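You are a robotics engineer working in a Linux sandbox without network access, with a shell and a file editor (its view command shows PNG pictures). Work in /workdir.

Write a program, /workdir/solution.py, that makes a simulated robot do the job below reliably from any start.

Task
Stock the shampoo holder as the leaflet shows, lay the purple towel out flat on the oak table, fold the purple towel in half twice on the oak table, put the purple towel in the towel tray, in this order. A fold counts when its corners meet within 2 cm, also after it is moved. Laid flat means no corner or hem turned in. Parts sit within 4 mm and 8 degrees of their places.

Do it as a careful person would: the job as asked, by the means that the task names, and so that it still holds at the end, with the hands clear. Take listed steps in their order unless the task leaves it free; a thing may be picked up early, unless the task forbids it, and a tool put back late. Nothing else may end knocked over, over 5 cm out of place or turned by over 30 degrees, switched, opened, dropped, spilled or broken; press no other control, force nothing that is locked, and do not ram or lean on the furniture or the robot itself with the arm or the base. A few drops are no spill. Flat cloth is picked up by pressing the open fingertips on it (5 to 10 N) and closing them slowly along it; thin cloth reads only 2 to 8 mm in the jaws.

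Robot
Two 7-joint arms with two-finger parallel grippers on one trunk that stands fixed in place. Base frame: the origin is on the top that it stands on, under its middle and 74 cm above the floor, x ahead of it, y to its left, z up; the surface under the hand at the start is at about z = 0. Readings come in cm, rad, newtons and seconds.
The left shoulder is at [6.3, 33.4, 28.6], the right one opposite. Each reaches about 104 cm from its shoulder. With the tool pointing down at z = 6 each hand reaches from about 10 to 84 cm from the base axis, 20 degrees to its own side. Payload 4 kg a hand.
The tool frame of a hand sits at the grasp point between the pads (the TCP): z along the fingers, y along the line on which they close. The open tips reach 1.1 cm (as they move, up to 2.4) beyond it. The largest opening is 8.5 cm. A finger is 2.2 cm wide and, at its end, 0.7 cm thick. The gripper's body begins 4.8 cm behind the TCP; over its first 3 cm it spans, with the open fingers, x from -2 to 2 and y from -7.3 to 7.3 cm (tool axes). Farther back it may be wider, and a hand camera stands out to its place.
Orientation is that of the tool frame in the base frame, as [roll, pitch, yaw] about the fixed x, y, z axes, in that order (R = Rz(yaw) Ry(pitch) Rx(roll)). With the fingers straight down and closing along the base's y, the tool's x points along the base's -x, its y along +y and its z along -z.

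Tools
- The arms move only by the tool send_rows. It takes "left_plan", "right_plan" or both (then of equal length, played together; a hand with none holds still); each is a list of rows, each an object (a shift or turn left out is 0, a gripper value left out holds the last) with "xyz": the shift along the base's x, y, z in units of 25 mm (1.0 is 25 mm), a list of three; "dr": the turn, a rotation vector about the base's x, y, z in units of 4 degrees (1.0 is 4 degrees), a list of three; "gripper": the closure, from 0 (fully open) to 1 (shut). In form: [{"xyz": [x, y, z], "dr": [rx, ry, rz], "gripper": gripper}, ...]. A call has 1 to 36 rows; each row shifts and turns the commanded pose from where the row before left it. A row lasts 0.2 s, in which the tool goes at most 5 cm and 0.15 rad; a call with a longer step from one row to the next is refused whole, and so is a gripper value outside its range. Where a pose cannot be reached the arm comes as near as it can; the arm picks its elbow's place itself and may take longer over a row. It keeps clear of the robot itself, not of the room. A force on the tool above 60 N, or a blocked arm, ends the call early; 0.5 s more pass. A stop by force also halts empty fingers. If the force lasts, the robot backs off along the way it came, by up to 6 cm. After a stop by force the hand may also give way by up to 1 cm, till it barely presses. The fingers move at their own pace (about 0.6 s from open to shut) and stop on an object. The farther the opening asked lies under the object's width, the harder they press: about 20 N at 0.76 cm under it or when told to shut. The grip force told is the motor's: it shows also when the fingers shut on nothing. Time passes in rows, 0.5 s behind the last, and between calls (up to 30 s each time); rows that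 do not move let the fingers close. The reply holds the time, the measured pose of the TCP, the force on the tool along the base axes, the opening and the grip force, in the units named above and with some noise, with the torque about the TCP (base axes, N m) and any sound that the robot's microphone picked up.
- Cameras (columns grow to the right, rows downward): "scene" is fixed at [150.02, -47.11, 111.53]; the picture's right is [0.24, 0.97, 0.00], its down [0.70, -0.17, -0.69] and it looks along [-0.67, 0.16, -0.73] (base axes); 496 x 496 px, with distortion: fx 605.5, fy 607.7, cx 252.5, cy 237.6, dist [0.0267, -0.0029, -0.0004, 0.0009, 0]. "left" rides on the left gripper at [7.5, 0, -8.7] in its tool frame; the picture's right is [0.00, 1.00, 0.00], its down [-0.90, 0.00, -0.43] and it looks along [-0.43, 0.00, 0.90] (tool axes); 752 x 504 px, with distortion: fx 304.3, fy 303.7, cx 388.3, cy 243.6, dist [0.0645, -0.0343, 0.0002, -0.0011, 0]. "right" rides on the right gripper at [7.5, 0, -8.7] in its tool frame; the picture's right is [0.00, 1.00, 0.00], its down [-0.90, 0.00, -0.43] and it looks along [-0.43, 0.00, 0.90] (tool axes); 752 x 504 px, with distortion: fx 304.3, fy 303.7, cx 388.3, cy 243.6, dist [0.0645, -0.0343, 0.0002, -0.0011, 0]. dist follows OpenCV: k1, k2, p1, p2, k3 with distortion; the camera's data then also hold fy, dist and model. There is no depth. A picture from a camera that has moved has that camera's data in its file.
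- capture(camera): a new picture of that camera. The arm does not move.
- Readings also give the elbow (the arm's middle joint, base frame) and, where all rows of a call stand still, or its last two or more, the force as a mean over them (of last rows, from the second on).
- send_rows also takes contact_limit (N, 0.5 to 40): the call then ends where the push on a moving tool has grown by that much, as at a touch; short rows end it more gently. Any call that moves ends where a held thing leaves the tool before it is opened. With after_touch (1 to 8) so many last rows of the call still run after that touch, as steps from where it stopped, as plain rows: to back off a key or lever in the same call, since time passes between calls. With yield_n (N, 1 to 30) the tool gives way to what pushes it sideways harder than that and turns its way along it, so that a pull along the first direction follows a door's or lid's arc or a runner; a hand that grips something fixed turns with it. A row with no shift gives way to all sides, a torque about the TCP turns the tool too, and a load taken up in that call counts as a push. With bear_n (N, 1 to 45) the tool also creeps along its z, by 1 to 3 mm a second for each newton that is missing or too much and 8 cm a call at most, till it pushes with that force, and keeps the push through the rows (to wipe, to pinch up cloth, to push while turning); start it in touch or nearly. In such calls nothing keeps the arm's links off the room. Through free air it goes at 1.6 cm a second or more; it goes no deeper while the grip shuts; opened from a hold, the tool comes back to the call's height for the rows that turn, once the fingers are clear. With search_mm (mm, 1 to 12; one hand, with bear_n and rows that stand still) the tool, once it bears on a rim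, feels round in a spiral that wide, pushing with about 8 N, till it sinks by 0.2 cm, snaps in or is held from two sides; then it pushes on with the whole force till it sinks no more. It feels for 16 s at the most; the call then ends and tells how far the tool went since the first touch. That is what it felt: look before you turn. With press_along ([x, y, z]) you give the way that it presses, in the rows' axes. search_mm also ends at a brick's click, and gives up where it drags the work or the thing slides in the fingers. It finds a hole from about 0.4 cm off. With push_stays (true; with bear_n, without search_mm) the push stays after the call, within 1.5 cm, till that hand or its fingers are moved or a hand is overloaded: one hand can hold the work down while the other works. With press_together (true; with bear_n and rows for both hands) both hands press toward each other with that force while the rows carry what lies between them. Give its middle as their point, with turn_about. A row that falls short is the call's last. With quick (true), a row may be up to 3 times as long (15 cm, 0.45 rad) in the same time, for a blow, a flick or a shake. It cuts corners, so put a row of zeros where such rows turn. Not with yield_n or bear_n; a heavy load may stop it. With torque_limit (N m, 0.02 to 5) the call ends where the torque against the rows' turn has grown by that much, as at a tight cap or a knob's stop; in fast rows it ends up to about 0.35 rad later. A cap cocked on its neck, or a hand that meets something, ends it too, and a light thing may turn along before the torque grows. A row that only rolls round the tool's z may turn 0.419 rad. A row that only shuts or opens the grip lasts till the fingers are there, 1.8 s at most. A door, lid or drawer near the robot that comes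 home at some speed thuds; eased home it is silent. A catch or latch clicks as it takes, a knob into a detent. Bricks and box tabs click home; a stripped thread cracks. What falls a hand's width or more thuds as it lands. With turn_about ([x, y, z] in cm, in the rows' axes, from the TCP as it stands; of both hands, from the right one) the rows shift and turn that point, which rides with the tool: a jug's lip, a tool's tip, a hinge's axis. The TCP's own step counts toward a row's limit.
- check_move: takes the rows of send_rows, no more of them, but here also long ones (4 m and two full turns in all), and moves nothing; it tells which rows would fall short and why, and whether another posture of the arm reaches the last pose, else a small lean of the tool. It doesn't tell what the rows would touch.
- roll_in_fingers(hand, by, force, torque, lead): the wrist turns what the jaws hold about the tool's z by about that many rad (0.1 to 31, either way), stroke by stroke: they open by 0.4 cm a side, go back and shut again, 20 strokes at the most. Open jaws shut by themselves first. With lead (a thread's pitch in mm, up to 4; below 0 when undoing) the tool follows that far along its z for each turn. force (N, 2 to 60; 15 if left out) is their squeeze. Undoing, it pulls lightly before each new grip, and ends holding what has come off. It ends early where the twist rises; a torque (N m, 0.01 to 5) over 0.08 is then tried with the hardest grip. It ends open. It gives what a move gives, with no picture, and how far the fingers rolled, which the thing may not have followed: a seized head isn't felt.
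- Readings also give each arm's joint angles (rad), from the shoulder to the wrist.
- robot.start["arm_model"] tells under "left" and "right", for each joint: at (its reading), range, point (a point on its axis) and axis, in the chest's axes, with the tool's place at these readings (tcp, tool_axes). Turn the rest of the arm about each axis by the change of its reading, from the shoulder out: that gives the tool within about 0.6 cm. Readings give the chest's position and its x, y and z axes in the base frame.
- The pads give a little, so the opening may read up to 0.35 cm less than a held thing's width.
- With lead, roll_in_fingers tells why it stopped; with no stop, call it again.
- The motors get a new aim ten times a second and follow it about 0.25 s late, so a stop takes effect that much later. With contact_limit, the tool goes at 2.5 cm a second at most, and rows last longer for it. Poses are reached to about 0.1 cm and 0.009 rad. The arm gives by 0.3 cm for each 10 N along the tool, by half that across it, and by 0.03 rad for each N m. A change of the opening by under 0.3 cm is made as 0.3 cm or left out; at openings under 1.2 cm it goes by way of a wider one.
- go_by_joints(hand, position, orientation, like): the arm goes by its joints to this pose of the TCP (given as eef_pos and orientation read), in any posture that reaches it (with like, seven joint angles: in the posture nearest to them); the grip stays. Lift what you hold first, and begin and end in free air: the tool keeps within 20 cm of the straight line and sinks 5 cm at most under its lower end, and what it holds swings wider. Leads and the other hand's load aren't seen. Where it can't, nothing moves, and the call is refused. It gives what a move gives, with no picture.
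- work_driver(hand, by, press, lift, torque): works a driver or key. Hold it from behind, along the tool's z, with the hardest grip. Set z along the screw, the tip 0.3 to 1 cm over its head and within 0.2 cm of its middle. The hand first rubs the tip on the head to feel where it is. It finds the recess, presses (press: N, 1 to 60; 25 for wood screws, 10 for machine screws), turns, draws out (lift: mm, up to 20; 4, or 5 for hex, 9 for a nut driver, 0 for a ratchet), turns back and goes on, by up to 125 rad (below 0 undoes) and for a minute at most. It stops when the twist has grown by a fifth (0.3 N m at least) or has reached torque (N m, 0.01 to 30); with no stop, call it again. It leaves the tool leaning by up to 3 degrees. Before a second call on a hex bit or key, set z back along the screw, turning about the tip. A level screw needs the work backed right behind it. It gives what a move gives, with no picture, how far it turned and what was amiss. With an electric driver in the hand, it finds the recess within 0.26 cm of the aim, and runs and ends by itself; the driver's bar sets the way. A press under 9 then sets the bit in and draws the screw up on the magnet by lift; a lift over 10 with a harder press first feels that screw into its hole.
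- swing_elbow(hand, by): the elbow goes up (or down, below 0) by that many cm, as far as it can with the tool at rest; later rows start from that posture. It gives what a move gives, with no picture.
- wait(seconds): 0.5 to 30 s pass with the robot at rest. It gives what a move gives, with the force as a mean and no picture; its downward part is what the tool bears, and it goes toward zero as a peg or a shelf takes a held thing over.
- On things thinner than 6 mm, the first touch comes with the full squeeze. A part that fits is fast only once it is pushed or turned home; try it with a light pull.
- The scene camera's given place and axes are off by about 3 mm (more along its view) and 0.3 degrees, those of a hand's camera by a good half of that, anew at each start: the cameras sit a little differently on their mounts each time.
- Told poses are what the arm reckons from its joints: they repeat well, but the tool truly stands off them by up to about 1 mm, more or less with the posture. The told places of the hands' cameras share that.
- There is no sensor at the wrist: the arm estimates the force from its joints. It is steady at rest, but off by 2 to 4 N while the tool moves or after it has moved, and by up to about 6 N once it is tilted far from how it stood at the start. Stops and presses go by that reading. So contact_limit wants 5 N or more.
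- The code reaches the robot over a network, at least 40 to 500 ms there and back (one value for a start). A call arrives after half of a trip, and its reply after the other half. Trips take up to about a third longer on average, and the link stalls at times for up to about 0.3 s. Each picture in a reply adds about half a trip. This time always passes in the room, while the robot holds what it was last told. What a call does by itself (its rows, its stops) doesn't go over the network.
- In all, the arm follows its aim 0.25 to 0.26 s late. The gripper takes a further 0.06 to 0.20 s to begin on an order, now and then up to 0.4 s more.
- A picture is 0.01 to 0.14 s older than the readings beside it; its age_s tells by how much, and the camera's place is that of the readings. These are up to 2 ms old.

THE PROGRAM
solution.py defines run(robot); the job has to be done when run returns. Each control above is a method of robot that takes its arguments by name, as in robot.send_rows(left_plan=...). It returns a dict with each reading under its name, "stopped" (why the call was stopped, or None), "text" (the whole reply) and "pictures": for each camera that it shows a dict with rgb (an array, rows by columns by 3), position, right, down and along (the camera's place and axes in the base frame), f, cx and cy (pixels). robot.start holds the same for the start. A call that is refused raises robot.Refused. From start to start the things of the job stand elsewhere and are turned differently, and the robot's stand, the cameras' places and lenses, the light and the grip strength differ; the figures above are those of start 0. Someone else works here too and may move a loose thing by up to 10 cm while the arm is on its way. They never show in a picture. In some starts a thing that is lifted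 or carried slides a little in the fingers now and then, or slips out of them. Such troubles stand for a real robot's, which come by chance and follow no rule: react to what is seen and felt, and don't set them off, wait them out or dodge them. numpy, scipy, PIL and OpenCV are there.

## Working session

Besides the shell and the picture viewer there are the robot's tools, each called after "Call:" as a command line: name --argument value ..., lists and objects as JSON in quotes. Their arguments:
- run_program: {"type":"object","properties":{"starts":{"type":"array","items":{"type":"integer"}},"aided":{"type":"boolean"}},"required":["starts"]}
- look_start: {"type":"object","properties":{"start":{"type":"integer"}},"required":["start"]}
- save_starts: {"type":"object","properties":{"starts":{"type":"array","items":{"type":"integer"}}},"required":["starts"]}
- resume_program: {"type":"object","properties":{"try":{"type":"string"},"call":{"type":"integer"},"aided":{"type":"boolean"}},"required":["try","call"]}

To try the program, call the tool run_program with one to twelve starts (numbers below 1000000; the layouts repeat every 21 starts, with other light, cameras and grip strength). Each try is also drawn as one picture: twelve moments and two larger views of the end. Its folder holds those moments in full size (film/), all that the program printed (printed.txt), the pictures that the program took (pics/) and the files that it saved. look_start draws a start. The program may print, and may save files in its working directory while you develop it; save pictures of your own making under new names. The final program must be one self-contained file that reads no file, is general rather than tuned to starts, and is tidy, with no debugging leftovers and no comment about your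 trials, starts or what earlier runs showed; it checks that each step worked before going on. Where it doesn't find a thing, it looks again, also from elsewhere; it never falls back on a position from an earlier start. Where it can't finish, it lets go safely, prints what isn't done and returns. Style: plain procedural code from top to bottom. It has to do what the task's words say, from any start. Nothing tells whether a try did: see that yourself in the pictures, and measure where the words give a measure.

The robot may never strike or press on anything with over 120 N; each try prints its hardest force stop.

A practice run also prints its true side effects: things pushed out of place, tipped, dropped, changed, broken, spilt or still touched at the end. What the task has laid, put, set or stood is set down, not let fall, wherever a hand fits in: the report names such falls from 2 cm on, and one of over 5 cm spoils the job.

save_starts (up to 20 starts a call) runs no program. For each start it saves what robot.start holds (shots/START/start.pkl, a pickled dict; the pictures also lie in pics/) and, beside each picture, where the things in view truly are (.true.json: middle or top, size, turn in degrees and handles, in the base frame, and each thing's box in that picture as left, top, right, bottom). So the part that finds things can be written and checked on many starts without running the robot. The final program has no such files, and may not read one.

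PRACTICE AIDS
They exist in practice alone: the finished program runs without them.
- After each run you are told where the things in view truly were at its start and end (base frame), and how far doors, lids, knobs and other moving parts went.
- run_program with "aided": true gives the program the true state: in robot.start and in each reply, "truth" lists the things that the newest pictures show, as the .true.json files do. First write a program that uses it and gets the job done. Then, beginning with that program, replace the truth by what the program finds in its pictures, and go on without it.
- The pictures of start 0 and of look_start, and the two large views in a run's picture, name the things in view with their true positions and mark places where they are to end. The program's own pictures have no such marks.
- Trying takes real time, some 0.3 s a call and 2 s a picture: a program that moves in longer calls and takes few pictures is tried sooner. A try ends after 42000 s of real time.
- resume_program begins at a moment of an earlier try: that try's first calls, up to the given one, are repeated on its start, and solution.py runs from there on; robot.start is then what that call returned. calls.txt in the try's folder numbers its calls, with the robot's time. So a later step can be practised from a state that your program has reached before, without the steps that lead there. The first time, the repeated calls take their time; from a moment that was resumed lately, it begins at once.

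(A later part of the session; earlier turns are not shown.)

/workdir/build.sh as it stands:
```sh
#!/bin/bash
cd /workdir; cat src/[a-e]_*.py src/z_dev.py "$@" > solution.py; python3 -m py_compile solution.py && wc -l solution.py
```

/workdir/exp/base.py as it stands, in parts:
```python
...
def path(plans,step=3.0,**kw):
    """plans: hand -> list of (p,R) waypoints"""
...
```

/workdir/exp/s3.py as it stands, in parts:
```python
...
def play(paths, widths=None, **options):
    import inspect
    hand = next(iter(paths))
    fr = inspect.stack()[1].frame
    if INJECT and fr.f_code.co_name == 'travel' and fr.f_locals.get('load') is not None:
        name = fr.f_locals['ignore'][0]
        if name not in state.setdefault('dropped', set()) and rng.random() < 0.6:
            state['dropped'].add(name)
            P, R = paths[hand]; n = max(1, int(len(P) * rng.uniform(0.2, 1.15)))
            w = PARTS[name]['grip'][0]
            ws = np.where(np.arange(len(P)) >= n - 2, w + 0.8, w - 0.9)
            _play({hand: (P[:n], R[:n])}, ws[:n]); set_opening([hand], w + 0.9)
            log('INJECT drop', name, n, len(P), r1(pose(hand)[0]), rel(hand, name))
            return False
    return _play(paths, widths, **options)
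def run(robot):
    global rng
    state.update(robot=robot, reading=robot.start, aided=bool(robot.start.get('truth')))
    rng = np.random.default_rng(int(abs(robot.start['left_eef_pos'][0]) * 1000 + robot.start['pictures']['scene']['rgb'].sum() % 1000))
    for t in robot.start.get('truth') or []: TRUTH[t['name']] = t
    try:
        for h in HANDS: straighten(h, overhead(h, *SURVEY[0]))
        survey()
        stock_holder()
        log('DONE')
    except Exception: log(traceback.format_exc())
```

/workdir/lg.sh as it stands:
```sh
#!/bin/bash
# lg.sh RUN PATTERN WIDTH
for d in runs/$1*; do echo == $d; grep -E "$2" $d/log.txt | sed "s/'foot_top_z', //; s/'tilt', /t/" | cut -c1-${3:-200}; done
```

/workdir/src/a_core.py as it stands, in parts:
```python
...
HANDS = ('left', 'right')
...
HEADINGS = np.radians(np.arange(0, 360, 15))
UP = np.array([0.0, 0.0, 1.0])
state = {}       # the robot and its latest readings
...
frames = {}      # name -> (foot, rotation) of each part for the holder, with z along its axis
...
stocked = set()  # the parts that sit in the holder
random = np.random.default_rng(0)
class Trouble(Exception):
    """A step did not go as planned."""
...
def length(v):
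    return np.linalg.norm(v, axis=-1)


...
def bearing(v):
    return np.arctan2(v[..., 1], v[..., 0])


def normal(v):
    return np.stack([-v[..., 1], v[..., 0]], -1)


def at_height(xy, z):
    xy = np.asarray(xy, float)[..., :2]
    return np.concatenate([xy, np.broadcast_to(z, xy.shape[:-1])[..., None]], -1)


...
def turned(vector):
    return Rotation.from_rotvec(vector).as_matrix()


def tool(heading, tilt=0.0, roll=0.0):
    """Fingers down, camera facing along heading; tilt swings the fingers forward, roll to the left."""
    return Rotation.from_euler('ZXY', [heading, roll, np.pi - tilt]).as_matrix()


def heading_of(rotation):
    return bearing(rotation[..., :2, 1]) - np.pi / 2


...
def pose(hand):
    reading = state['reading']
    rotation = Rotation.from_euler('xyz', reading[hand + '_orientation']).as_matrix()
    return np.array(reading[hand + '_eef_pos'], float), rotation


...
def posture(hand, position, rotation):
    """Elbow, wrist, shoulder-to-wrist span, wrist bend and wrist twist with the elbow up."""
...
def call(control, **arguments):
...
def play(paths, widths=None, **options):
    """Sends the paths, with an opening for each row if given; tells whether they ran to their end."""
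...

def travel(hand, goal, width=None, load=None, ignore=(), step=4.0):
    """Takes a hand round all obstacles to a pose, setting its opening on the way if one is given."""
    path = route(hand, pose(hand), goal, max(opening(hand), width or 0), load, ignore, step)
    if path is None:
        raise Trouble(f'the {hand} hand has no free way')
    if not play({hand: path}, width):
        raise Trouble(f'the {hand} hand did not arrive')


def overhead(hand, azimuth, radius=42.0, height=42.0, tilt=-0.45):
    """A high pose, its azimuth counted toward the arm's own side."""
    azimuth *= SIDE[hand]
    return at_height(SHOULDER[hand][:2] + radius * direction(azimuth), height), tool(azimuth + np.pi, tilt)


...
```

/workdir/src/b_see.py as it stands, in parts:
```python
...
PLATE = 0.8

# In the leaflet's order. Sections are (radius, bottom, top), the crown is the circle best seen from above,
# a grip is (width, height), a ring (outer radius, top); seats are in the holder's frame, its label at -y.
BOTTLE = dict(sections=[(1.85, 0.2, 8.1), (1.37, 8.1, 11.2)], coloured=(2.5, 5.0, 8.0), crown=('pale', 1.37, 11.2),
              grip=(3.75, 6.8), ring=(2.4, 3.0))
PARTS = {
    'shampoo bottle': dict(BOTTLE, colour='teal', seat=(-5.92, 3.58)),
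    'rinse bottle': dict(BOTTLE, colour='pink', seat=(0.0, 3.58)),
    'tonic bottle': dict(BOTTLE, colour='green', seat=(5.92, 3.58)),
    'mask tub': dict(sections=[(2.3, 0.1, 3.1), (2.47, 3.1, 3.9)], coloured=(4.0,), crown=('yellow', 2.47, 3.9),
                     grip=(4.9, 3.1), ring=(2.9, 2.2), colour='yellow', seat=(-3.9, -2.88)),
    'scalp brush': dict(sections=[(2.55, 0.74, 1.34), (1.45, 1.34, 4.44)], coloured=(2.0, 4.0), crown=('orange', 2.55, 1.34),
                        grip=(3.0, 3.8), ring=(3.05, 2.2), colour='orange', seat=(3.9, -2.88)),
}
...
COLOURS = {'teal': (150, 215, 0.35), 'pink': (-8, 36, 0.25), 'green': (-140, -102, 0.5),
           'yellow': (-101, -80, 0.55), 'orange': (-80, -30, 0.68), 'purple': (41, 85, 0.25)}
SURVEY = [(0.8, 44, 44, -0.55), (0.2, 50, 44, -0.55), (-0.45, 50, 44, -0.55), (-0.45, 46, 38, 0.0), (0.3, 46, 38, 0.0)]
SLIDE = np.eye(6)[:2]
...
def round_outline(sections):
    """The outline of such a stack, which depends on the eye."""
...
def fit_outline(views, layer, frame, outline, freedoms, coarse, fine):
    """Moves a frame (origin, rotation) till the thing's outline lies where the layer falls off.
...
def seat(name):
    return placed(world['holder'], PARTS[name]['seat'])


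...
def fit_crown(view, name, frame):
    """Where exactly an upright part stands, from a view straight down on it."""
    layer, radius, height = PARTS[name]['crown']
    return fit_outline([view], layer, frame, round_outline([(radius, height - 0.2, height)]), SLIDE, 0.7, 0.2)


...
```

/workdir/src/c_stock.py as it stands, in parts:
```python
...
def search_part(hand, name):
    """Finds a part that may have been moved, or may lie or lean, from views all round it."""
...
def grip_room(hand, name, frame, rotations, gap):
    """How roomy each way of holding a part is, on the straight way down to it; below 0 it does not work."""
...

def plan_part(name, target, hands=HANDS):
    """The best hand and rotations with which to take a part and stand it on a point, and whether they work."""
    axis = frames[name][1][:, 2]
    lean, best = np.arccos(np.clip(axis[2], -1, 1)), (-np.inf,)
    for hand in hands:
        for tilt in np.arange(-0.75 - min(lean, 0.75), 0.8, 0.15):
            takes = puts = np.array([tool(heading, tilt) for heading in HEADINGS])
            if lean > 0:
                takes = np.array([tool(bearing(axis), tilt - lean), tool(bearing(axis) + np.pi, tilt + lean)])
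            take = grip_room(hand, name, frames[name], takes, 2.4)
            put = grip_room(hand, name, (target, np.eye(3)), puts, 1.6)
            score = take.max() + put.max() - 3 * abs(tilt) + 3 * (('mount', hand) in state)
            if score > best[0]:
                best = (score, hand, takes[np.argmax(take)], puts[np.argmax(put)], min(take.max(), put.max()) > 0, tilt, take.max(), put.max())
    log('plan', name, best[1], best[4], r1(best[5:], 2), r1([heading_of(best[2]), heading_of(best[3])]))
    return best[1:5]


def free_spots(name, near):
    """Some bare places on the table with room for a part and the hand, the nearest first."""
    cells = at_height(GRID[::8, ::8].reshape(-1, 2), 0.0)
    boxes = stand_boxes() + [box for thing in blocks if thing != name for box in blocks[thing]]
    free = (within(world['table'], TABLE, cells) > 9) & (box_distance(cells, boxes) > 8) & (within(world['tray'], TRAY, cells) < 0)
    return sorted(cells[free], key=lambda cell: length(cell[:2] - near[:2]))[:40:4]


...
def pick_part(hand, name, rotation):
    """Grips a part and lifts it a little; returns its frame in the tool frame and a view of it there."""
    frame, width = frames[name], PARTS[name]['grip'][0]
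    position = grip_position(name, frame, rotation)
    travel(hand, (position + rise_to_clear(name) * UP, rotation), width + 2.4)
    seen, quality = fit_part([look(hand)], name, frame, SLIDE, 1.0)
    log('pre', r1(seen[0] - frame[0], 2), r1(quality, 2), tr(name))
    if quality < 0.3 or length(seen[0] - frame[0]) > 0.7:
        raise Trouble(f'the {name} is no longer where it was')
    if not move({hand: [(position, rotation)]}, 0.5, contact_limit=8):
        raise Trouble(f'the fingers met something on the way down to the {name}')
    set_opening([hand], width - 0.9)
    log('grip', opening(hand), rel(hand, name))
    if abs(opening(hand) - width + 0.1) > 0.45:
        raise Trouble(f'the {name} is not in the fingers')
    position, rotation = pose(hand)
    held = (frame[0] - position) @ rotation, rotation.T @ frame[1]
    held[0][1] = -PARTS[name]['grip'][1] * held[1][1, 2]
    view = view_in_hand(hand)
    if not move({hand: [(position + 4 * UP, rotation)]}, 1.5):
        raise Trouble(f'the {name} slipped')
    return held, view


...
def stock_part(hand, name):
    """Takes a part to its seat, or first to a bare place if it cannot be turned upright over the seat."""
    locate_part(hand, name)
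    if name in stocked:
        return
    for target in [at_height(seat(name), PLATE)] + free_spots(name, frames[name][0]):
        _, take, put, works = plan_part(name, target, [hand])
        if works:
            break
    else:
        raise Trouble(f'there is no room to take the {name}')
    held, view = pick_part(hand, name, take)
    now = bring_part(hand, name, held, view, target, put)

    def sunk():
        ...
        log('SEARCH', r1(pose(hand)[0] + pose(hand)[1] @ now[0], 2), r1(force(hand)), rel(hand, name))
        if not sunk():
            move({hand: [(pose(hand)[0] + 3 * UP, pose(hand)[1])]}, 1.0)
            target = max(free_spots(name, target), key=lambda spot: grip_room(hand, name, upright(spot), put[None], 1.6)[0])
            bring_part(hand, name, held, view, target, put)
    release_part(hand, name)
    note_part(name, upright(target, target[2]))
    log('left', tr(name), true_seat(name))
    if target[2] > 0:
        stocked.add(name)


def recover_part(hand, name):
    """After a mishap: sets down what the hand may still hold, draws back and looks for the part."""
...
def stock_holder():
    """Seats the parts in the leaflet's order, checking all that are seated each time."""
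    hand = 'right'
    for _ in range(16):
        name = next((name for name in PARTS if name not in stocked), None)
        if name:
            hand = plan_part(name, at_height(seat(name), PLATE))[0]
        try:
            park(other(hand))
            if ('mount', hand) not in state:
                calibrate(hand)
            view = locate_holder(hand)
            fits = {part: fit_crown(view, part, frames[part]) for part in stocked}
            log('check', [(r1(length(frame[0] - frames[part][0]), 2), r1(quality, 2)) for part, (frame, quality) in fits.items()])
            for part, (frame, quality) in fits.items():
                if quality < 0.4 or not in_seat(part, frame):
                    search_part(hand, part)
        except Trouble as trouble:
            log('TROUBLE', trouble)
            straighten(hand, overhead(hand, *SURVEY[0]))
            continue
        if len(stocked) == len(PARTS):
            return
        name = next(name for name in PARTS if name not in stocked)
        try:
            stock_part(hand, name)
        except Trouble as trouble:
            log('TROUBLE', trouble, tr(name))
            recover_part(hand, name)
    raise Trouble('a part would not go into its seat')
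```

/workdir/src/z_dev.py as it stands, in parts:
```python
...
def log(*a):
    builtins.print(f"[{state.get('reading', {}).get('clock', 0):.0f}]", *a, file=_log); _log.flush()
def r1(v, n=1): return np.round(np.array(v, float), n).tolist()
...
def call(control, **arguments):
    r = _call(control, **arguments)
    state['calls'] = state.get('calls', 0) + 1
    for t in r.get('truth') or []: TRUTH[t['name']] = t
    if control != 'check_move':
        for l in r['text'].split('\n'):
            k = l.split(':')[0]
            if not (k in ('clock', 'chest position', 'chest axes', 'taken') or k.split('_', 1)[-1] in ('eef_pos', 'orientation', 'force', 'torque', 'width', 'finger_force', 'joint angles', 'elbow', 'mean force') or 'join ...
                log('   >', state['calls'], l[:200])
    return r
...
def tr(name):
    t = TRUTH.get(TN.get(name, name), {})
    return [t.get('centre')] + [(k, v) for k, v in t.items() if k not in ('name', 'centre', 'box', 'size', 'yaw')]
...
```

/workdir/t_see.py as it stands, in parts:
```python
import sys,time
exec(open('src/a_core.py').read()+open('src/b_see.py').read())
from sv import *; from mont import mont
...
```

View /workdir/v/m.png

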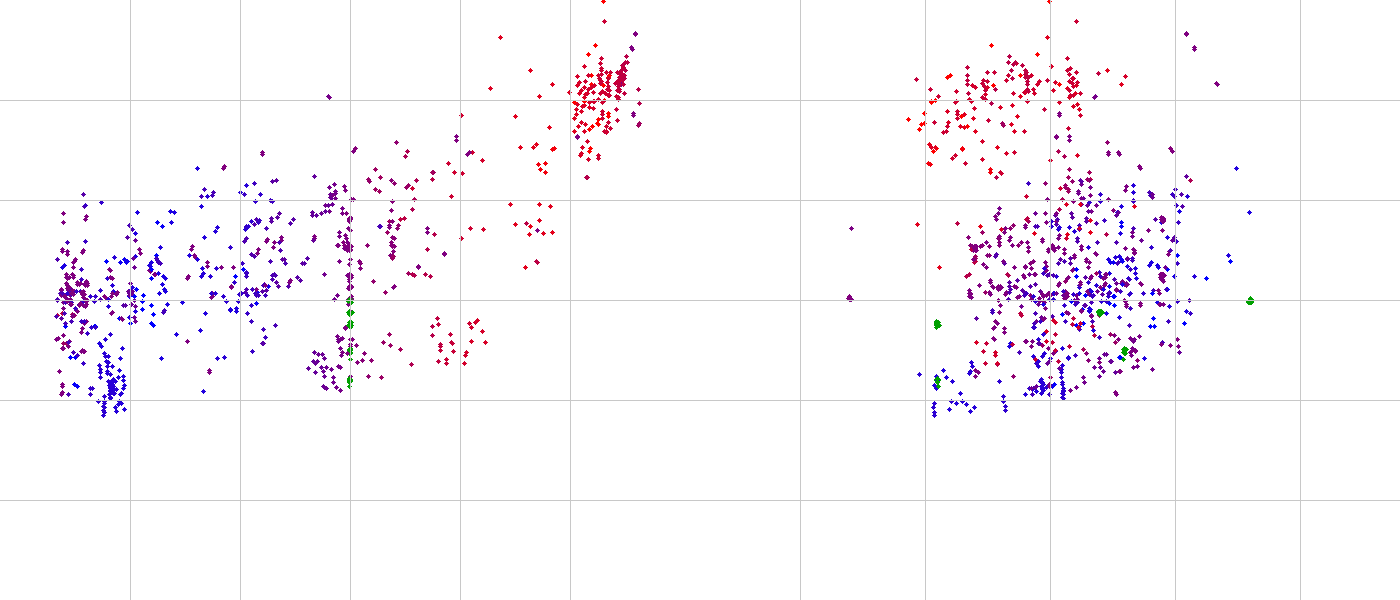

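```bash
cd /workdir; python3 - <<'E'
s=open('src/a_core.py').read()
old=s[s.index("    if not play({hand: path}, width):"):s.index("def overhead")]
new='''    for first in range(0, len(path[0]), 14):
        raise_elbow(hand)
        if not play({hand: [part[first:first + 14] for part in path]}, width):
            raise Trouble(f'the {hand} hand did not arrive')
    raise_elbow(hand)


'''
s=s.replace(old,new)
s=s.replace('''def travel(hand''','''def raise_elbow(hand):
    """The elbow drifts sideways as the wrist turns; this brings it back to the top, where all plans assume it."""
    off = posture(hand, *pose(hand))[0] - state['reading'][hand + '_elbow']
    if length(off) > 9:
        t = state['reading']['clock']
        call('swing_elbow', hand=hand, by=float(off[2] + 1))
        log('   elbow', r1(off), r1(posture(hand, *pose(hand))[0] - state['reading'][hand + '_elbow']), r1(state['reading']['clock'] - t))


def travel(hand''')
open('src/a_core.py','w').write(s)

s=open('src/b_see.py').read()
s=s.replace("crown=('pale', 1.37, 11.2),","crown=('pale', 1),").replace("crown=('yellow', 2.47, 3.9),","crown=('yellow', 1),").replace("crown=('orange', 2.55, 1.34),","crown=('orange', 0),")
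s=s.replace("grip=(3.75, 6.8), ring=(2.4, 3.0))","grip=(3.75, 6.8), ring=(2.4, 3.0), settles=0.05)").replace("ring=(2.9, 2.2), colour","ring=(2.9, 2.2), settles=0.4, colour").replace("grip=(3.0, 3.8), ring=(3.05, 2.2), colour","grip=(3.0, 3.7), ring=(3.05, 2.2), settles=0.5, colour")
s=s.replace("""    layer, radius, height = PARTS[name]['crown']
    return fit_outline([view], layer, frame, round_outline([(radius, height - 0.2, height)]), SLIDE, 0.7, 0.2)""","""    layer, section = PARTS[name]['crown']
    return fit_outline([view], layer, frame, round_outline([PARTS[name]['sections'][section]]), SLIDE, 0.7, 0.2)""")
s=s.replace("""# In the leaflet's order. Sections are (radius, bottom, top), the crown is the circle best seen from above,
# a grip is (width, height), a ring (outer radius, top); seats are in the holder's frame, its label at -y.""","""# In the leaflet's order. Sections are (radius, bottom, top), and the crown is the one best seen from above.
# A grip is (width, height) and a ring (outer radius, top); a part settles upright from the given lean.
# Seats are in the holder's frame, which has its label at -y.""")
s=s.replace("'yellow': (-101, -80, 0.55)","'yellow': (-101, -80, 0.45)")
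open('src/b_see.py','w').write(s)

s=open('src/c_stock.py').read()
old=s[s.index("def plan_part"):s.index("def free_spots")]
new='''def frame_to_grip(name):
    """A part's frame; for one that lies, a frame that leans by just as much as the hand is to turn it."""
    (origin, rotation), height = frames[name], PARTS[name]['grip'][1]
    lean = np.arccos(np.clip(rotation[2, 2], -1, 1))
    if lean < 0.9:
        return frames[name]
    pads = np.maximum(origin + height * rotation[:, 2], (-np.inf, -np.inf, 1.9))
    rotation = turned(bearing(rotation[:, 2]) * UP) @ turned((0, min(lean - PARTS[name]['settles'], 1.55), 0))
    return pads - height * rotation[:, 2], rotation


def plan_part(name, target, hands=HANDS):
    """The best hand and rotations with which to take a part and stand it on a point, and whether they work."""
    frame = frame_to_grip(name)
    axis = frame[1][:, 2]
    lean, best = np.arccos(np.clip(axis[2], -1, 1)), (-np.inf,)
    for hand in hands:
        for tilt in np.arange(-1.5, 0.8, 0.15):
            takes = puts = np.array([tool(heading, tilt) for heading in HEADINGS])
            if lean > 0:
                takes = np.array([tool(bearing(axis), tilt - lean), tool(bearing(axis) + np.pi, tilt + lean)])
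            take = grip_room(hand, name, frame, takes, 2.4)
            put = grip_room(hand, name, (target, np.eye(3)), puts, 1.6)
            works = min(take.max(), put.max()) > 0
            score = take.max() + put.max() - 3 * abs(tilt) + 3 * (('mount', hand) in state) + 20 * works
            score += random.normal(0, min(state['setbacks'], 2))
            if score > best[0]:
                best = (score, hand, takes[np.argmax(take)], puts[np.argmax(put)], works, tilt, take.max(), put.max())
    log('plan', name, best[1], best[4], r1(best[5:], 2), r1([heading_of(best[2]), heading_of(best[3])]))
    return best[1:5]


'''
s=s.replace(old,new)
s=s.replace("""    frame, width = frames[name], PARTS[name]['grip'][0]
""","""    frame, width = frame_to_grip(name), PARTS[name]['grip'][0]
""")
s=s.replace("""name, frame, SLIDE, 1.0)
    log('pre', r1(seen[0] - frame[0], 2), r1(quality, 2), tr(name))
    if quality < 0.3 or length(seen[0] - frame[0]) > 0.7:""","""name, frames[name], SLIDE, 1.0)
    log('pre', r1(seen[0] - frames[name][0], 2), r1(quality, 2), tr(name))
    if quality < 0.3 or length(seen[0] - frames[name][0]) > 0.7:""")
s=s.replace('''"""Takes a part to its seat, or first to a bare place if it cannot be turned upright over the seat."""''','''"""Takes a part to its seat; one that lies or is awkward to hold is stood on a bare place instead."""''')
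s=s.replace("""    for target in [at_height(seat(name), PLATE)] + free_spots(name, frames[name][0]):
""","""    lying = frames[name][1][2, 2] < np.cos(0.9)
    for target in ([] if lying else [at_height(seat(name), PLATE)]) + free_spots(name, frames[name][0]):
""")
s=s.replace("""    if target[2] > 0:
        stocked.add(name)
""","""    if target[2] > 0:
        stocked.add(name)
    elif lying:
        search_part(hand, name)
""")
s=s.replace("""            hand = plan_part(name, at_height(seat(name), PLATE))[0]
""","""            lying = frames[name][1][2, 2] < np.cos(0.9)
            hand = plan_part(name, free_spots(name, frames[name][0])[0] if lying else at_height(seat(name), PLATE))[0]
""")
s=s.replace("""            log('TROUBLE', trouble, tr(name))
""","""            log('TROUBLE', trouble, tr(name))
            state['setbacks'] += 1
""")
s=s.replace("""        stocked.add(name)
    elif lying""","""        stocked.add(name)
        state['setbacks'] = 0
    elif lying""")
s=s.replace("if quality < 0.4 or not in_seat","if quality < 0.35 or not in_seat")
open('src/c_stock.py','w').write(s)
s=open('exp/s3.py').read()
s=s.replace("aided=bool","setbacks=0, aided=bool").replace("rng.random() < 0.6","rng.random() < 0.45")
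s=s.replace("P, R = paths[hand]; n = max(1, int(len(P) * rng.uniform(0.2, 1.15)))","P, R = paths[hand]; n = max(1, int(len(P) * rng.uniform(0.4, 1.15)))")
open('exp/s3.py','w').write(s)
s=open('src/z_dev.py').read()
s=s.replace("'chest axes', 'taken')","'chest axes', 'taken', 'stops so far', 'hardest press of base, trunk or arm so far')")
open('src/z_dev.py','w').write(s)
E
./build.sh exp/s3.py
```

```text
1140 solution.py
```

Call:
run_program --starts '[68,69,70,71,72,73]' --aided true

```text
start 68: the program ran to its end; ended at 418 s after 261 calls; force stops 0; side effects: none; picture: runs/023_start68/film.png
truly, at the start (base frame, cm): shampoo holder middle [52.4, -45.7, 1.5], turned -53.0 degrees; small shampoo bottle middle [55.8, -24.8, 5.8], turned 27.0 degrees; small rinse bottle middle [48.6, -19.8, 5.8], turned -9.0 degrees; scalp tonic bottle middle [67.2, -37.3, 5.8], turned -55.0 degrees; small mask tub middle [72.4, -47.6, 2.1], turned -179.0 degrees; scalp brush middle [59.9, -17.5, 2.4], turned -56.0 degrees; purple towel middle [38.2, -17.8, 2.2], its own corners [[39.0, -14.9, 0.3], [48.2, -14.0, 1.9], [47.4, -15.5, 5.0], [30.4, -33.5, 0.8]], 30% lying open; oak table top [28.8, -22.1, 0.0], turned 135.0 degrees; towel tray top [15.9, 16.6, 0.5], turned 135.0 degrees; shampoo holder leaflet middle [26.0, -55.1, 13.3], turned 136.0 degrees; towel tray middle [15.9, 16.6, 1.1], turned 135.0 degrees
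truly, at the end (base frame, cm): shampoo holder middle [52.5, -45.7, 1.5], turned -54.0 degrees; small shampoo bottle middle [51.9, -38.7, 6.6], turned -49.0 degrees; small rinse bottle middle [55.4, -43.5, 6.6], turned 51.0 degrees; scalp tonic bottle middle [58.9, -48.3, 6.6], turned 35.0 degrees; small mask tub middle [47.9, -44.2, 2.9], turned 108.0 degrees; scalp brush middle [52.5, -50.6, 3.2], turned -156.0 degrees; purple towel middle [38.2, -17.8, 2.2], its own corners [[39.0, -14.9, 0.3], [48.2, -14.0, 1.9], [47.4, -15.5, 5.0], [30.4, -33.5, 0.8]], 30% lying open; oak table top [28.8, -22.1, 0.0], turned 135.0 degrees; towel tray top [15.9, 16.6, 0.5], turned 135.0 degrees; shampoo holder leaflet middle [26.0, -55.1, 13.3], turned 136.0 degrees

start 69: the program ran to its end; ended at 962 s after 571 calls; force stops 0; side effects: none; picture: runs/023_start69/film.png
truly, at the start (base frame, cm): shampoo holder middle [56.6, -16.7, 1.5], turned -129.0 degrees; small shampoo bottle middle [83.9, -24.4, 5.8], turned 129.0 degrees; small rinse bottle middle [46.7, -34.1, 5.8], turned -75.0 degrees; scalp tonic bottle middle [76.5, -29.5, 5.8], turned -37.0 degrees; small mask tub middle [62.8, -33.1, 2.1], turned -77.0 degrees; scalp brush middle [74.3, -39.1, 2.4], turned -149.0 degrees; purple towel middle [66.2, 6.5, 2.1], its own corners [[69.6, 7.5, 0.3], [74.8, 0.0, 3.2], [72.4, -1.0, 4.5], [49.1, 8.1, 0.7]], 29% lying open; oak table top [49.8, 4.0, 0.0], turned 90.0 degrees; towel tray top [68.0, 40.5, 0.5], turned 90.0 degrees; towel tray middle [68.0, 40.5, 1.1], turned 90.0 degrees; shampoo holder leaflet middle [31.5, -19.6, 13.3], turned 90.0 degrees
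truly, at the end (base frame, cm): shampoo holder middle [56.6, -16.7, 1.5], turned -129.0 degrees; small shampoo bottle middle [63.1, -14.4, 6.6], turned -21.0 degrees; small rinse bottle middle [59.4, -19.0, 6.6], turned -89.0 degrees; scalp tonic bottle middle [55.6, -23.7, 6.6], turned 73.0 degrees; small mask tub middle [56.8, -11.9, 2.9], turned 7.0 degrees; scalp brush middle [43.5, -9.4, 2.1], turned -100.0 degrees; purple towel middle [66.2, 6.5, 2.1], its own corners [[69.6, 7.5, 0.3], [74.8, 0.0, 3.2], [72.4, -1.0, 4.5], [49.1, 8.1, 0.7]], 29% lying open; oak table top [49.8, 4.0, 0.0], turned 90.0 degrees; towel tray top [68.0, 40.5, 0.5], turned 90.0 degrees; shampoo holder leaflet middle [31.5, -19.6, 13.3], turned 90.0 degrees; practice hand leaflet middle [50.9, -23.0, -21.2], turned -90.0 degrees

start 70: the program ran to its end; ended at 368 s after 236 calls; force stops 0; side effects: none; picture: runs/023_start70/film.png
truly, at the start (base frame, cm): shampoo holder middle [48.9, -38.9, 1.5], turned -13.0 degrees; small shampoo bottle middle [64.0, -28.7, 5.8], turned 175.0 degrees; small rinse bottle middle [55.0, -10.0, 5.8], turned -41.0 degrees; scalp tonic bottle middle [75.5, -28.3, 5.8], turned -164.0 degrees; small mask tub middle [60.0, -22.0, 2.1], turned -137.0 degrees; scalp brush middle [82.2, -33.8, 2.4], turned 76.0 degrees; purple towel middle [40.6, -11.9, 2.1], its own corners [[41.3, -8.4, 0.3], [50.4, -7.9, 2.7], [50.2, -10.0, 4.5], [31.6, -27.0, 0.7]], 29% lying open; oak table top [28.8, -22.1, 0.0], turned 135.0 degrees; towel tray top [15.9, 16.6, 0.5], turned 135.0 degrees; shampoo holder leaflet middle [34.7, -56.8, 13.3], turned 136.0 degrees
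truly, at the end (base frame, cm): shampoo holder middle [48.9, -38.9, 1.5], turned -13.0 degrees; small shampoo bottle middle [43.9, -34.1, 6.6], turned 130.0 degrees; small rinse bottle middle [49.8, -35.3, 6.6], turned 64.0 degrees; scalp tonic bottle middle [55.5, -36.8, 6.6], turned 97.0 degrees; small mask tub middle [44.4, -40.9, 2.9], turned -92.0 degrees; scalp brush middle [52.0, -42.6, 3.2], turned 104.0 degrees; purple towel middle [40.6, -11.9, 2.1], its own corners [[41.3, -8.4, 0.3], [50.4, -7.9, 2.7], [50.2, -10.0, 4.5], [31.6, -27.0, 0.7]], 29% lying open; oak table top [28.8, -22.1, 0.0], turned 135.0 degrees; towel tray top [15.9, 16.6, 0.5], turned 135.0 degrees; shampoo holder leaflet middle [34.7, -56.8, 13.3], turned 136.0 degrees

start 71: the program ran to its end; ended at 452 s after 297 calls; force stops 0; side effects: none; picture: runs/023_start71/film.png
truly, at the start (base frame, cm): shampoo holder middle [49.6, -29.7, 1.5], turned -79.0 degrees; small shampoo bottle middle [80.9, -43.6, 5.8], turned 7.0 degrees; small rinse bottle middle [75.0, -50.2, 5.8], turned -126.0 degrees; scalp tonic bottle middle [66.7, -37.0, 5.8], turned 169.0 degrees; small mask tub middle [74.8, -21.6, 2.1], turned -6.0 degrees; scalp brush middle [65.1, -24.4, 2.4], turned 51.0 degrees; purple towel middle [61.4, 1.9, 2.1], its own corners [[64.5, 2.7, 0.3], [70.1, -4.0, 2.2], [68.1, -4.8, 5.0], [44.0, -0.8, 0.8]], 31% lying open; oak table top [49.8, 4.0, 0.0], turned 90.0 degrees; towel tray top [68.0, 40.5, 0.5], turned 90.0 degrees
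truly, at the end (base frame, cm): shampoo holder middle [49.5, -29.7, 1.5], turned -79.0 degrees; small shampoo bottle middle [51.9, -23.1, 6.6], turned -87.0 degrees; small rinse bottle middle [77.8, -43.2, 1.9], turned -94.0 degrees; scalp tonic bottle middle [66.7, -37.0, 5.8], turned 169.0 degrees; small mask tub middle [74.8, -21.6, 2.1], turned -6.0 degrees; scalp brush middle [65.1, -24.4, 2.4], turned 51.0 degrees; purple towel middle [61.4, 1.9, 2.1], its own corners [[64.5, 2.7, 0.3], [70.1, -4.0, 2.2], [68.1, -4.8, 5.0], [44.0, -0.8, 0.8]], 31% lying open; oak table top [49.8, 4.0, 0.0], turned 90.0 degrees; towel tray top [68.0, 40.5, 0.5], turned 90.0 degrees

start 72: the program ran to its end; ended at 292 s after 185 calls; force stops 0; side effects: none; picture: runs/023_start72/film.png
truly, at the start (base frame, cm): shampoo holder middle [55.1, -7.7, 1.5], turned -173.0 degrees; small shampoo bottle middle [80.9, -20.1, 5.8], turned 145.0 degrees; small rinse bottle middle [68.6, -23.3, 5.8], turned 115.0 degrees; scalp tonic bottle middle [64.9, -34.2, 5.8], turned 108.0 degrees; small mask tub middle [68.9, -1.9, 2.1], turned -178.0 degrees; scalp brush middle [77.1, -29.9, 2.4], turned 63.0 degrees; purple towel middle [61.9, 10.2, 2.0], its own corners [[65.3, 10.2, 0.3], [67.9, 2.0, 2.8], [66.5, 2.3, 4.6], [45.0, 14.5, 0.8]], 31% lying open; oak table top [49.8, 14.0, 0.0], turned 90.0 degrees; towel tray top [68.0, 50.5, 0.5], turned 90.0 degrees; shampoo holder leaflet middle [27.1, -6.5, 13.3], turned 90.0 degrees
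truly, at the end (base frame, cm):

start 73: the program ran to its end; ended at 521 s after 353 calls; force stops 0; side effects: none; picture: runs/023_start73/film.png
truly, at the start (base frame, cm): shampoo holder middle [50.8, -27.5, 1.5], turned 178.0 degrees; small shampoo bottle middle [71.0, -54.4, 5.8], turned 102.0 degrees; small rinse bottle middle [71.0, -37.8, 5.8], turned -63.0 degrees; scalp tonic bottle middle [85.0, -29.6, 5.8], turned -78.0 degrees; small mask tub middle [63.1, -14.8, 2.1], turned -160.0 degrees; scalp brush middle [70.9, -27.8, 2.4], turned -139.0 degrees; purple towel middle [64.5, 3.7, 2.1], its own corners [[68.3, 3.8, 0.3], [71.1, -4.7, 3.2], [68.5, -5.1, 4.4], [47.8, 8.6, 0.7]], 29% lying open; oak table top [49.7, -1.0, 0.0], turned 90.0 degrees; towel tray top [68.0, 35.5, 0.5], turned 90.0 degrees; shampoo holder leaflet middle [29.1, -20.1, 13.3], turned 91.0 degrees; towel tray middle [68.0, 35.5, 1.1], turned 90.0 degrees
truly, at the end (base frame, cm): shampoo holder middle [50.8, -27.5, 1.5], turned 178.0 degrees; small shampoo bottle middle [56.6, -31.3, 6.6], turned 124.0 degrees; small rinse bottle middle [50.7, -31.1, 6.6], turned 55.0 degrees; scalp tonic bottle middle [51.4, -26.3, 3.8], turned -64.0 degrees; small mask tub middle [63.1, -14.8, 2.1], turned -160.0 degrees; scalp brush middle [70.9, -27.8, 2.4], turned -139.0 degrees; purple towel middle [64.5, 3.7, 2.1], its own corners [[68.3, 3.8, 0.3], [71.1, -4.7, 3.2], [68.5, -5.1, 4.4], [47.8, 8.6, 0.7]], 29% lying open; oak table top [49.7, -1.0, 0.0], turned 90.0 degrees; towel tray top [68.0, 35.5, 0.5], turned 90.0 degrees; shampoo holder leaflet middle [29.1, -20.1, 13.3], turned 91.0 degrees
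```

```bash
cd /workdir; for s in 69 71 72 73; do ./lg.sh 023_start$s "INJECT|search|TROUBLE|SEARCH|Error|DONE|left the|leant|blocked|short" 170 | awk '{k=$2 $3 $4 $5; c[k]++; if(c[k]<=2) print}' | head -20; done; for s in 68 70; do ./lg.sh 023_start$s "INJECT|TROUBLE|SEARCH|Error|DONE|left the|leant|blocked|short" 150; done; grep elbow runs/023_start70/log.txt | head -12; grep -c elbow runs/023_start70/log.txt
```

```text
== runs/023_start69
[96] INJECT drop shampoo bottle 6 14 [76.6, -21.0, 16.0] ([-1.69, 0.97, 10.53], [[79.3, -22.7, 5.8], (t0), ([0.0, 11.5])])
[96] TROUBLE the right hand did not arrive [[79.3, -22.7, 5.8], (t0), ([0.0, 11.5])]
[111] search shampoo bottle 1.04 [79.5, -22.8, 3.6] [79.32, -22.7, 0.1] [0.0, -0.01, 1.0] centre [79.3, -22.7, 5.7] [[79.3, -22.7, 5.8], (t0), ([0.0, 11.5])]
[199] INJECT drop tonic bottle 6 14 [73.9, -29.1, 22.0] ([2.91, -1.96, 16.06], [[76.6, -29.7, 5.8], (t0), ([0.0, 11.5])])
[199] TROUBLE the right hand did not arrive [[76.6, -29.7, 5.8], (t0), ([0.0, 11.5])]
[216] search tonic bottle 0.97 [76.7, -29.6, 3.3] [76.57, -29.81, 0.12] [0.0, 0.01, 1.0] centre [76.6, -29.7, 5.7] [[76.6, -29.7, 5.8], (t0), ([0.0, 11.5])]
[255] SEARCH [55.83, -23.39, 0.61] [1.5, -1.7, 2.5] ([-1.22, 0.07, 2.68], [[55.7, -23.7, 6.6], (t1), ([0.8, 12.4])])
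[294] INJECT drop mask tub 12 14 [57.0, -12.5, 22.0] ([0.34, -0.23, 18.15], [[56.7, -12.2, 3.8], (t36), ([0.6, 7.0])])
[311] search mask tub 1.22 [56.9, -11.2, 4.4] [56.71, -13.42, 2.26] [0.04, 0.61, 0.79] centre [56.8, -12.2, 3.8] [[56.7, -12.2, 3.8], (t36), ([0.6, 7.0])]
[353] SEARCH [56.66, -11.39, 1.16] [0.0, -1.6, 0.4] ([-0.11, -0.05, 2.1], [[56.7, -11.7, 3.2], (t8), ([0.8, 5.6])])
[393] INJECT drop scalp brush 2 3 [50.8, -17.2, 11.7] ([12.73, 2.52, 7.84], [[44.5, -7.2, 2.1], (t112), ([-1.7, 6.0])])
[407] search scalp brush 1.06 [42.9, -8.6, 2.3] [44.91, -10.59, 3.82] [-0.63, 0.52, -0.58] centre [43.5, -9.4, 2.5] [[43.5, -9.4, 2.1], (t112), ([-2.1, 6.4])]
[413] TROUBLE there is no room to take the scalp brush [[43.5, -9.4, 2.1], (t112), ([-2.1, 6.4])]
[478] search scalp brush 0.93 [43.0, -8.4, 2.4] [45.01, -10.67, 3.35] [-0.67, 0.56, -0.49] centre [43.5, -9.4, 2.3] [[43.5, -9.4, 2.1], (t112), ([-2.1, 6.4])]
[484] TROUBLE there is no room to take the scalp brush [[43.5, -9.4, 2.1], (t112), ([-2.1, 6.4])]
[546] search scalp brush 0.97 [42.9, -8.7, 2.8] [44.9, -10.66, 3.69] [-0.64, 0.55, -0.54] centre [43.5, -9.4, 2.5] [[43.5, -9.4, 2.1], (t112), ([-2.1, 6.4])]
[614] search scalp brush 1.04 [42.9, -8.6, 2.7] [45.05, -10.48, 3.79] [-0.67, 0.49, -0.56] centre [43.6, -9.4, 2.6] [[43.5, -9.4, 2.1], (t112), ([-2.1, 6.4])]
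[684] search scalp brush 0.95 [43.0, -8.5, 2.4] [45.05, -10.68, 3.21] [-0.69, 0.55, -0.46] centre [43.5, -9.4, 2.2] [[43.5, -9.4, 2.1], (t112), ([-2.1, 6.4])]
[754] search scalp brush 0.93 [43.0, -8.4, 2.3] [45.01, -10.69, 3.32] [-0.68, 0.56, -0.47] centre [43.5, -9.5, 2.3] [[43.5, -9.4, 2.1], (t112), ([-2.1, 6.4])]
== runs/023_start71
[96] INJECT drop shampoo bottle 14 14 [52.3, -22.6, 12.7] ([-2.93, 0.2, 5.43], [[51.9, -23.1, 6.6], (t0), ([0.8, 12.3])])
[96] TROUBLE the right hand did not arrive [[51.9, -23.1, 6.6], (t0), ([0.8, 12.3])]
[108] search shampoo bottle 1.07 [51.9, -23.4, 3.8] [52.1, -23.29, 0.93] [-0.01, 0.02, 1.0] centre [52.0, -23.2, 6.5] [[51.9, -23.1, 6.6], (t0), ([0.8, 12.3])]
[129] INJECT drop rinse bottle 10 14 [71.6, -46.9, 28.0] ([-5.4, 0.24, 21.61], [[72.6, -47.5, 5.8], (t0), ([0.0, 11.5])])
[129] TROUBLE the right hand did not arrive [[72.6, -47.5, 5.8], (t0), ([0.0, 11.5])]
[138] search rinse bottle 1.23 [72.7, -47.5, 2.9] [72.77, -47.48, 0.0] [-0.0, -0.0, 1.0] centre [72.8, -47.5, 5.6] [[72.7, -47.5, 5.8], (t0), ([0.0, 11.5])]
[163]    > 103 stopped in row 13 (right hand): the held thing left the tool; the commanded pose is now the measured one
[170] search rinse bottle 1.26 [77.2, -43.2, 2.4] [71.97, -42.82, 1.82] [1.0, -0.07, 0.01] centre [77.6, -43.2, 1.9] [[77.8, -43.2, 1.9], (t90), ([-0.2, 4.0])]
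[178] TROUBLE there is no room to take the rinse bottle [[77.8, -43.2, 1.9], (t90), ([-0.2, 4.0])]
[192] search rinse bottle 0.06 [52.0, -3.8, 0.5] [48.35, -11.84, -0.16] [0.27, 0.92, -0.29] centre [49.9, -6.7, -1.8] [[77.8, -43.2, 1.9], (t90), ([-0.2, 4.0])]
[202] TROUBLE the rinse bottle is no longer where it was [[77.8, -43.2, 1.9], (t90), ([-0.2, 4.0])]
[215] search rinse bottle 1.26 [77.2, -43.2, 2.6] [72.02, -42.78, 2.03] [1.0, -0.08, -0.0] centre [77.6, -43.2, 2.0] [[77.8, -43.2, 1.9], (t90), ([-0.2, 4.0])]
[223] TROUBLE there is no room to take the rinse bottle [[77.8, -43.2, 1.9], (t90), ([-0.2, 4.0])]
[258] search rinse bottle 1.32 [76.9, -43.2, 2.5] [72.37, -42.84, 2.05] [1.0, -0.08, -0.02] centre [77.9, -43.3, 1.9] [[77.8, -43.2, 1.9], (t90), ([-0.2, 4.0])]
[279] search rinse bottle 1.32 [76.9, -43.2, 2.5] [72.36, -42.84, 2.09] [1.0, -0.08, -0.02] centre [77.9, -43.3, 2.0] [[77.8, -43.2, 1.9], (t90), ([-0.2, 4.0])]
[301] search rinse bottle 1.29 [77.1, -43.2, 2.4] [71.99, -42.81, 1.98] [1.0, -0.08, -0.01] centre [77.6, -43.2, 2.0] [[77.8, -43.2, 1.9], (t90), ([-0.2, 4.0])]
[324] search rinse bottle 1.33 [77.1, -43.2, 2.4] [71.97, -42.82, 1.95] [1.0, -0.08, -0.0] centre [77.6, -43.3, 1.9] [[77.8, -43.2, 1.9], (t90), ([-0.2, 4.0])]
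[366] search rinse bottle 1.29 [77.1, -43.2, 2.4] [71.99, -42.8, 1.95] [1.0, -0.08, 0.0] centre [77.6, -43.2, 2.0] [[77.8, -43.2, 1.9], (t90), ([-0.2, 4.0])]
[388] search rinse bottle 1.3 [76.9, -43.2, 2.5] [72.0, -42.78, 1.9] [1.0, -0.08, -0.0] centre [77.6, -43.2, 1.9] [[77.8, -43.2, 1.9], (t90), ([-0.2, 4.0])]
== runs/023_start72
[161] INJECT drop tonic bottle 1 1 [49.5, -12.1, 13.0] ([-0.03, -0.05, 6.4], [[49.5, -12.0, 6.6], (t0), ([0.8, 12.3])])
[161] TROUBLE the right hand did not arrive [[49.5, -12.0, 6.6], (t0), ([0.8, 12.3])]
[175] search tonic bottle 1.03 [49.6, -12.1, 4.1] [49.64, -12.04, 0.93] [-0.02, -0.0, 1.0] centre [49.5, -12.1, 6.5] [[49.5, -12.0, 6.6], (t0), ([0.8, 12.3])]
[199] INJECT drop mask tub 5 7 [58.5, -4.2, 13.7] ([-3.15, -0.13, 10.36], [[58.6, -4.3, 2.9], (t0), ([0.8, 5.0])])
[199] TROUBLE the right hand did not arrive [[58.6, -4.3, 2.9], (t0), ([0.8, 5.0])]
[212] search mask tub 1.17 [58.6, -4.5, 4.0] [58.59, -2.98, 7.47] [-0.01, -0.41, -0.91] centre [58.6, -3.8, 5.7] [[58.6, -4.3, 2.9], (t0), ([0.8, 5.0])]
[236]    > 147 the right forearm leant on something, up to 6 N
[236]    > 147 stopped in row 14 (right hand): the held thing left the tool; the commanded pose is now the measured one
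[237]    > 148 the right forearm leant on something, up to 6 N
[238]    > 149 the right forearm leant on something, up to 5 N
    search_part(hand, name)
  File "solution.py", line 788, in search_part
== runs/023_start73
[92] INJECT drop shampoo bottle 9 14 [61.5, -39.8, 16.0] ([0.76, -4.0, 10.17], [[63.9, -43.1, 5.8], (t0), ([0.0, 11.5])])
[92] TROUBLE the right hand did not arrive [[63.9, -43.1, 5.8], (t0), ([0.0, 11.5])]
[104] search shampoo bottle 1.05 [63.3, -43.3, 3.9] [63.75, -43.02, 0.23] [0.0, -0.0, 1.0] centre [63.8, -43.0, 5.8] [[63.9, -43.1, 5.8], (t0), ([0.0, 11.5])]
[155] INJECT drop rinse bottle 6 9 [50.6, -31.1, 19.4] ([0.1, 0.06, 12.84], [[50.6, -31.1, 6.6], (t0), ([0.8, 12.3])])
[155] TROUBLE the right hand did not arrive [[50.6, -31.1, 6.6], (t0), ([0.8, 12.3])]
[170] search rinse bottle 1.07 [50.8, -31.2, 3.4] [50.65, -31.12, 2.0] [-0.05, 0.07, 1.0] centre [50.4, -30.7, 7.6] [[50.6, -31.1, 6.6], (t0), ([0.8, 12.3])]
[211] SEARCH [50.27, -30.93, 2.87] [1.0, -5.6, 7.4] ([-0.35, 0.02, 4.15], [[50.4, -30.9, 6.6], (t3), ([0.8, 12.5])])
[270] INJECT drop tonic bottle 7 14 [51.4, -30.3, 28.1] ([-12.96, -3.08, 20.67], [[51.4, -26.3, 3.8], (t92), ([1.4, 6.3])])
[316] search tonic bottle 1.13 [52.4, -25.6, 3.8] [56.64, -23.74, 4.15] [-0.9, -0.43, -0.04] centre [51.6, -26.1, 3.9] [[51.4, -26.3, 3.8], (t92), ([1.4, 6.3])]
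[323] TROUBLE there is no room to take the tonic bottle [[51.4, -26.3, 3.8], (t92), ([1.4, 6.3])]
[340] search tonic bottle 1.16 [52.6, -25.4, 4.6] [56.1, -23.87, 4.69] [-0.89, -0.44, -0.1] centre [51.1, -26.3, 4.1] [[51.4, -26.3, 3.8], (t92), ([1.4, 6.3])]
[346] TROUBLE there is no room to take the tonic bottle [[51.4, -26.3, 3.8], (t92), ([1.4, 6.3])]
[362] search tonic bottle 1.16 [52.2, -25.7, 4.2] [56.62, -23.67, 3.79] [-0.9, -0.44, 0.0] centre [51.6, -26.1, 3.8] [[51.4, -26.3, 3.8], (t92), ([1.4, 6.3])]
[382] search tonic bottle 1.02 [52.9, -25.2, 4.8] [56.36, -23.92, 4.38] [-0.91, -0.42, -0.04] centre [51.3, -26.3, 4.2] [[51.4, -26.3, 3.8], (t92), ([1.4, 6.3])]
[402] search tonic bottle 1.12 [52.7, -25.4, 4.5] [56.12, -23.86, 4.66] [-0.89, -0.44, -0.11] centre [51.1, -26.3, 4.1] [[51.4, -26.3, 3.8], (t92), ([1.4, 6.3])]
[422] search tonic bottle 0.81 [53.6, -25.0, 4.0] [56.56, -23.68, 3.56] [-0.9, -0.43, 0.09] centre [51.5, -26.1, 4.1] [[51.4, -26.3, 3.8], (t92), ([1.4, 6.3])]
[440] search tonic bottle 0.87 [53.5, -25.1, 4.2] [56.6, -23.62, 3.76] [-0.9, -0.44, 0.02] centre [51.6, -26.1, 3.9] [[51.4, -26.3, 3.8], (t92), ([1.4, 6.3])]
[458] search tonic bottle 1.2 [52.2, -25.7, 4.3] [56.65, -23.63, 3.82] [-0.9, -0.44, -0.01] centre [51.6, -26.1, 3.7] [[51.4, -26.3, 3.8], (t92), ([1.4, 6.3])]
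[478] search tonic bottle 1.11 [52.7, -25.4, 4.4] [56.13, -23.89, 4.66] [-0.89, -0.44, -0.11] centre [51.1, -26.3, 4.1] [[51.4, -26.3, 3.8], (t92), ([1.4, 6.3])]
== runs/023_start68
[193] INJECT drop mask tub 6 14 [61.9, -46.0, 22.0] ([6.42, -4.72, 19.15], [[64.4, -40.7, 2.1], (t0), ([0.0, 4.2])])
[193] TROUBLE the right hand did not arrive [[64.4, -40.7, 2.1], (t0), ([0.0, 4.2])]
[240] SEARCH [47.82, -44.22, 0.79] [-0.3, -2.9, 3.5] ([-0.23, 0.04, 1.91], [[47.9, -44.2, 2.9], (t0), ([0.8, 5.0])])
[269] INJECT drop scalp brush 13 14 [56.9, -33.8, 26.5] ([1.73, -6.2, 24.08], [[59.6, -39.6, 2.4], (t0), ([0.0, 4.7])])
[269] TROUBLE the right hand did not arrive [[59.6, -39.6, 2.4], (t0), ([0.0, 4.7])]
[417] DONE
== runs/023_start70
[156] INJECT drop tonic bottle 4 8 [57.9, -35.8, 16.1] ([1.72, -1.08, 7.11], [[59.0, -35.2, 8.8], (t2), ([2.9, 14.6])])
[156] TROUBLE the right hand did not arrive [[59.0, -35.2, 8.8], (t2), ([2.9, 14.6])]
[308] INJECT drop scalp brush 14 14 [81.4, -40.8, 35.0] ([12.95, 14.29, 27.85], [[79.5, -31.9, 2.4], (t0), ([0.0, 4.7])])
[308] TROUBLE the right hand did not arrive [[79.5, -31.9, 2.4], (t0), ([0.0, 4.7])]
[368] DONE
[73]    elbow [5.7, 17.0, 7.0] [2.2, 4.8, 0.5] 2.2
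[85]    elbow [0.1, -9.3, 2.1] [0.2, -4.9, 0.6] 1.5
[107]    elbow [-0.1, -9.2, 1.8] [0.1, -4.4, 0.4] 1.5
[189]    elbow [2.9, -10.9, 2.6] [1.2, -4.0, 0.4] 1.8
[238]    elbow [3.4, 20.4, 12.0] [1.2, 3.6, 0.4] 2.9
[261]    elbow [1.9, -10.1, 2.3] [0.9, -4.5, 0.4] 1.5
[266]    elbow [1.6, -10.3, 2.4] [0.8, -4.6, 0.5] 1.5
7
```

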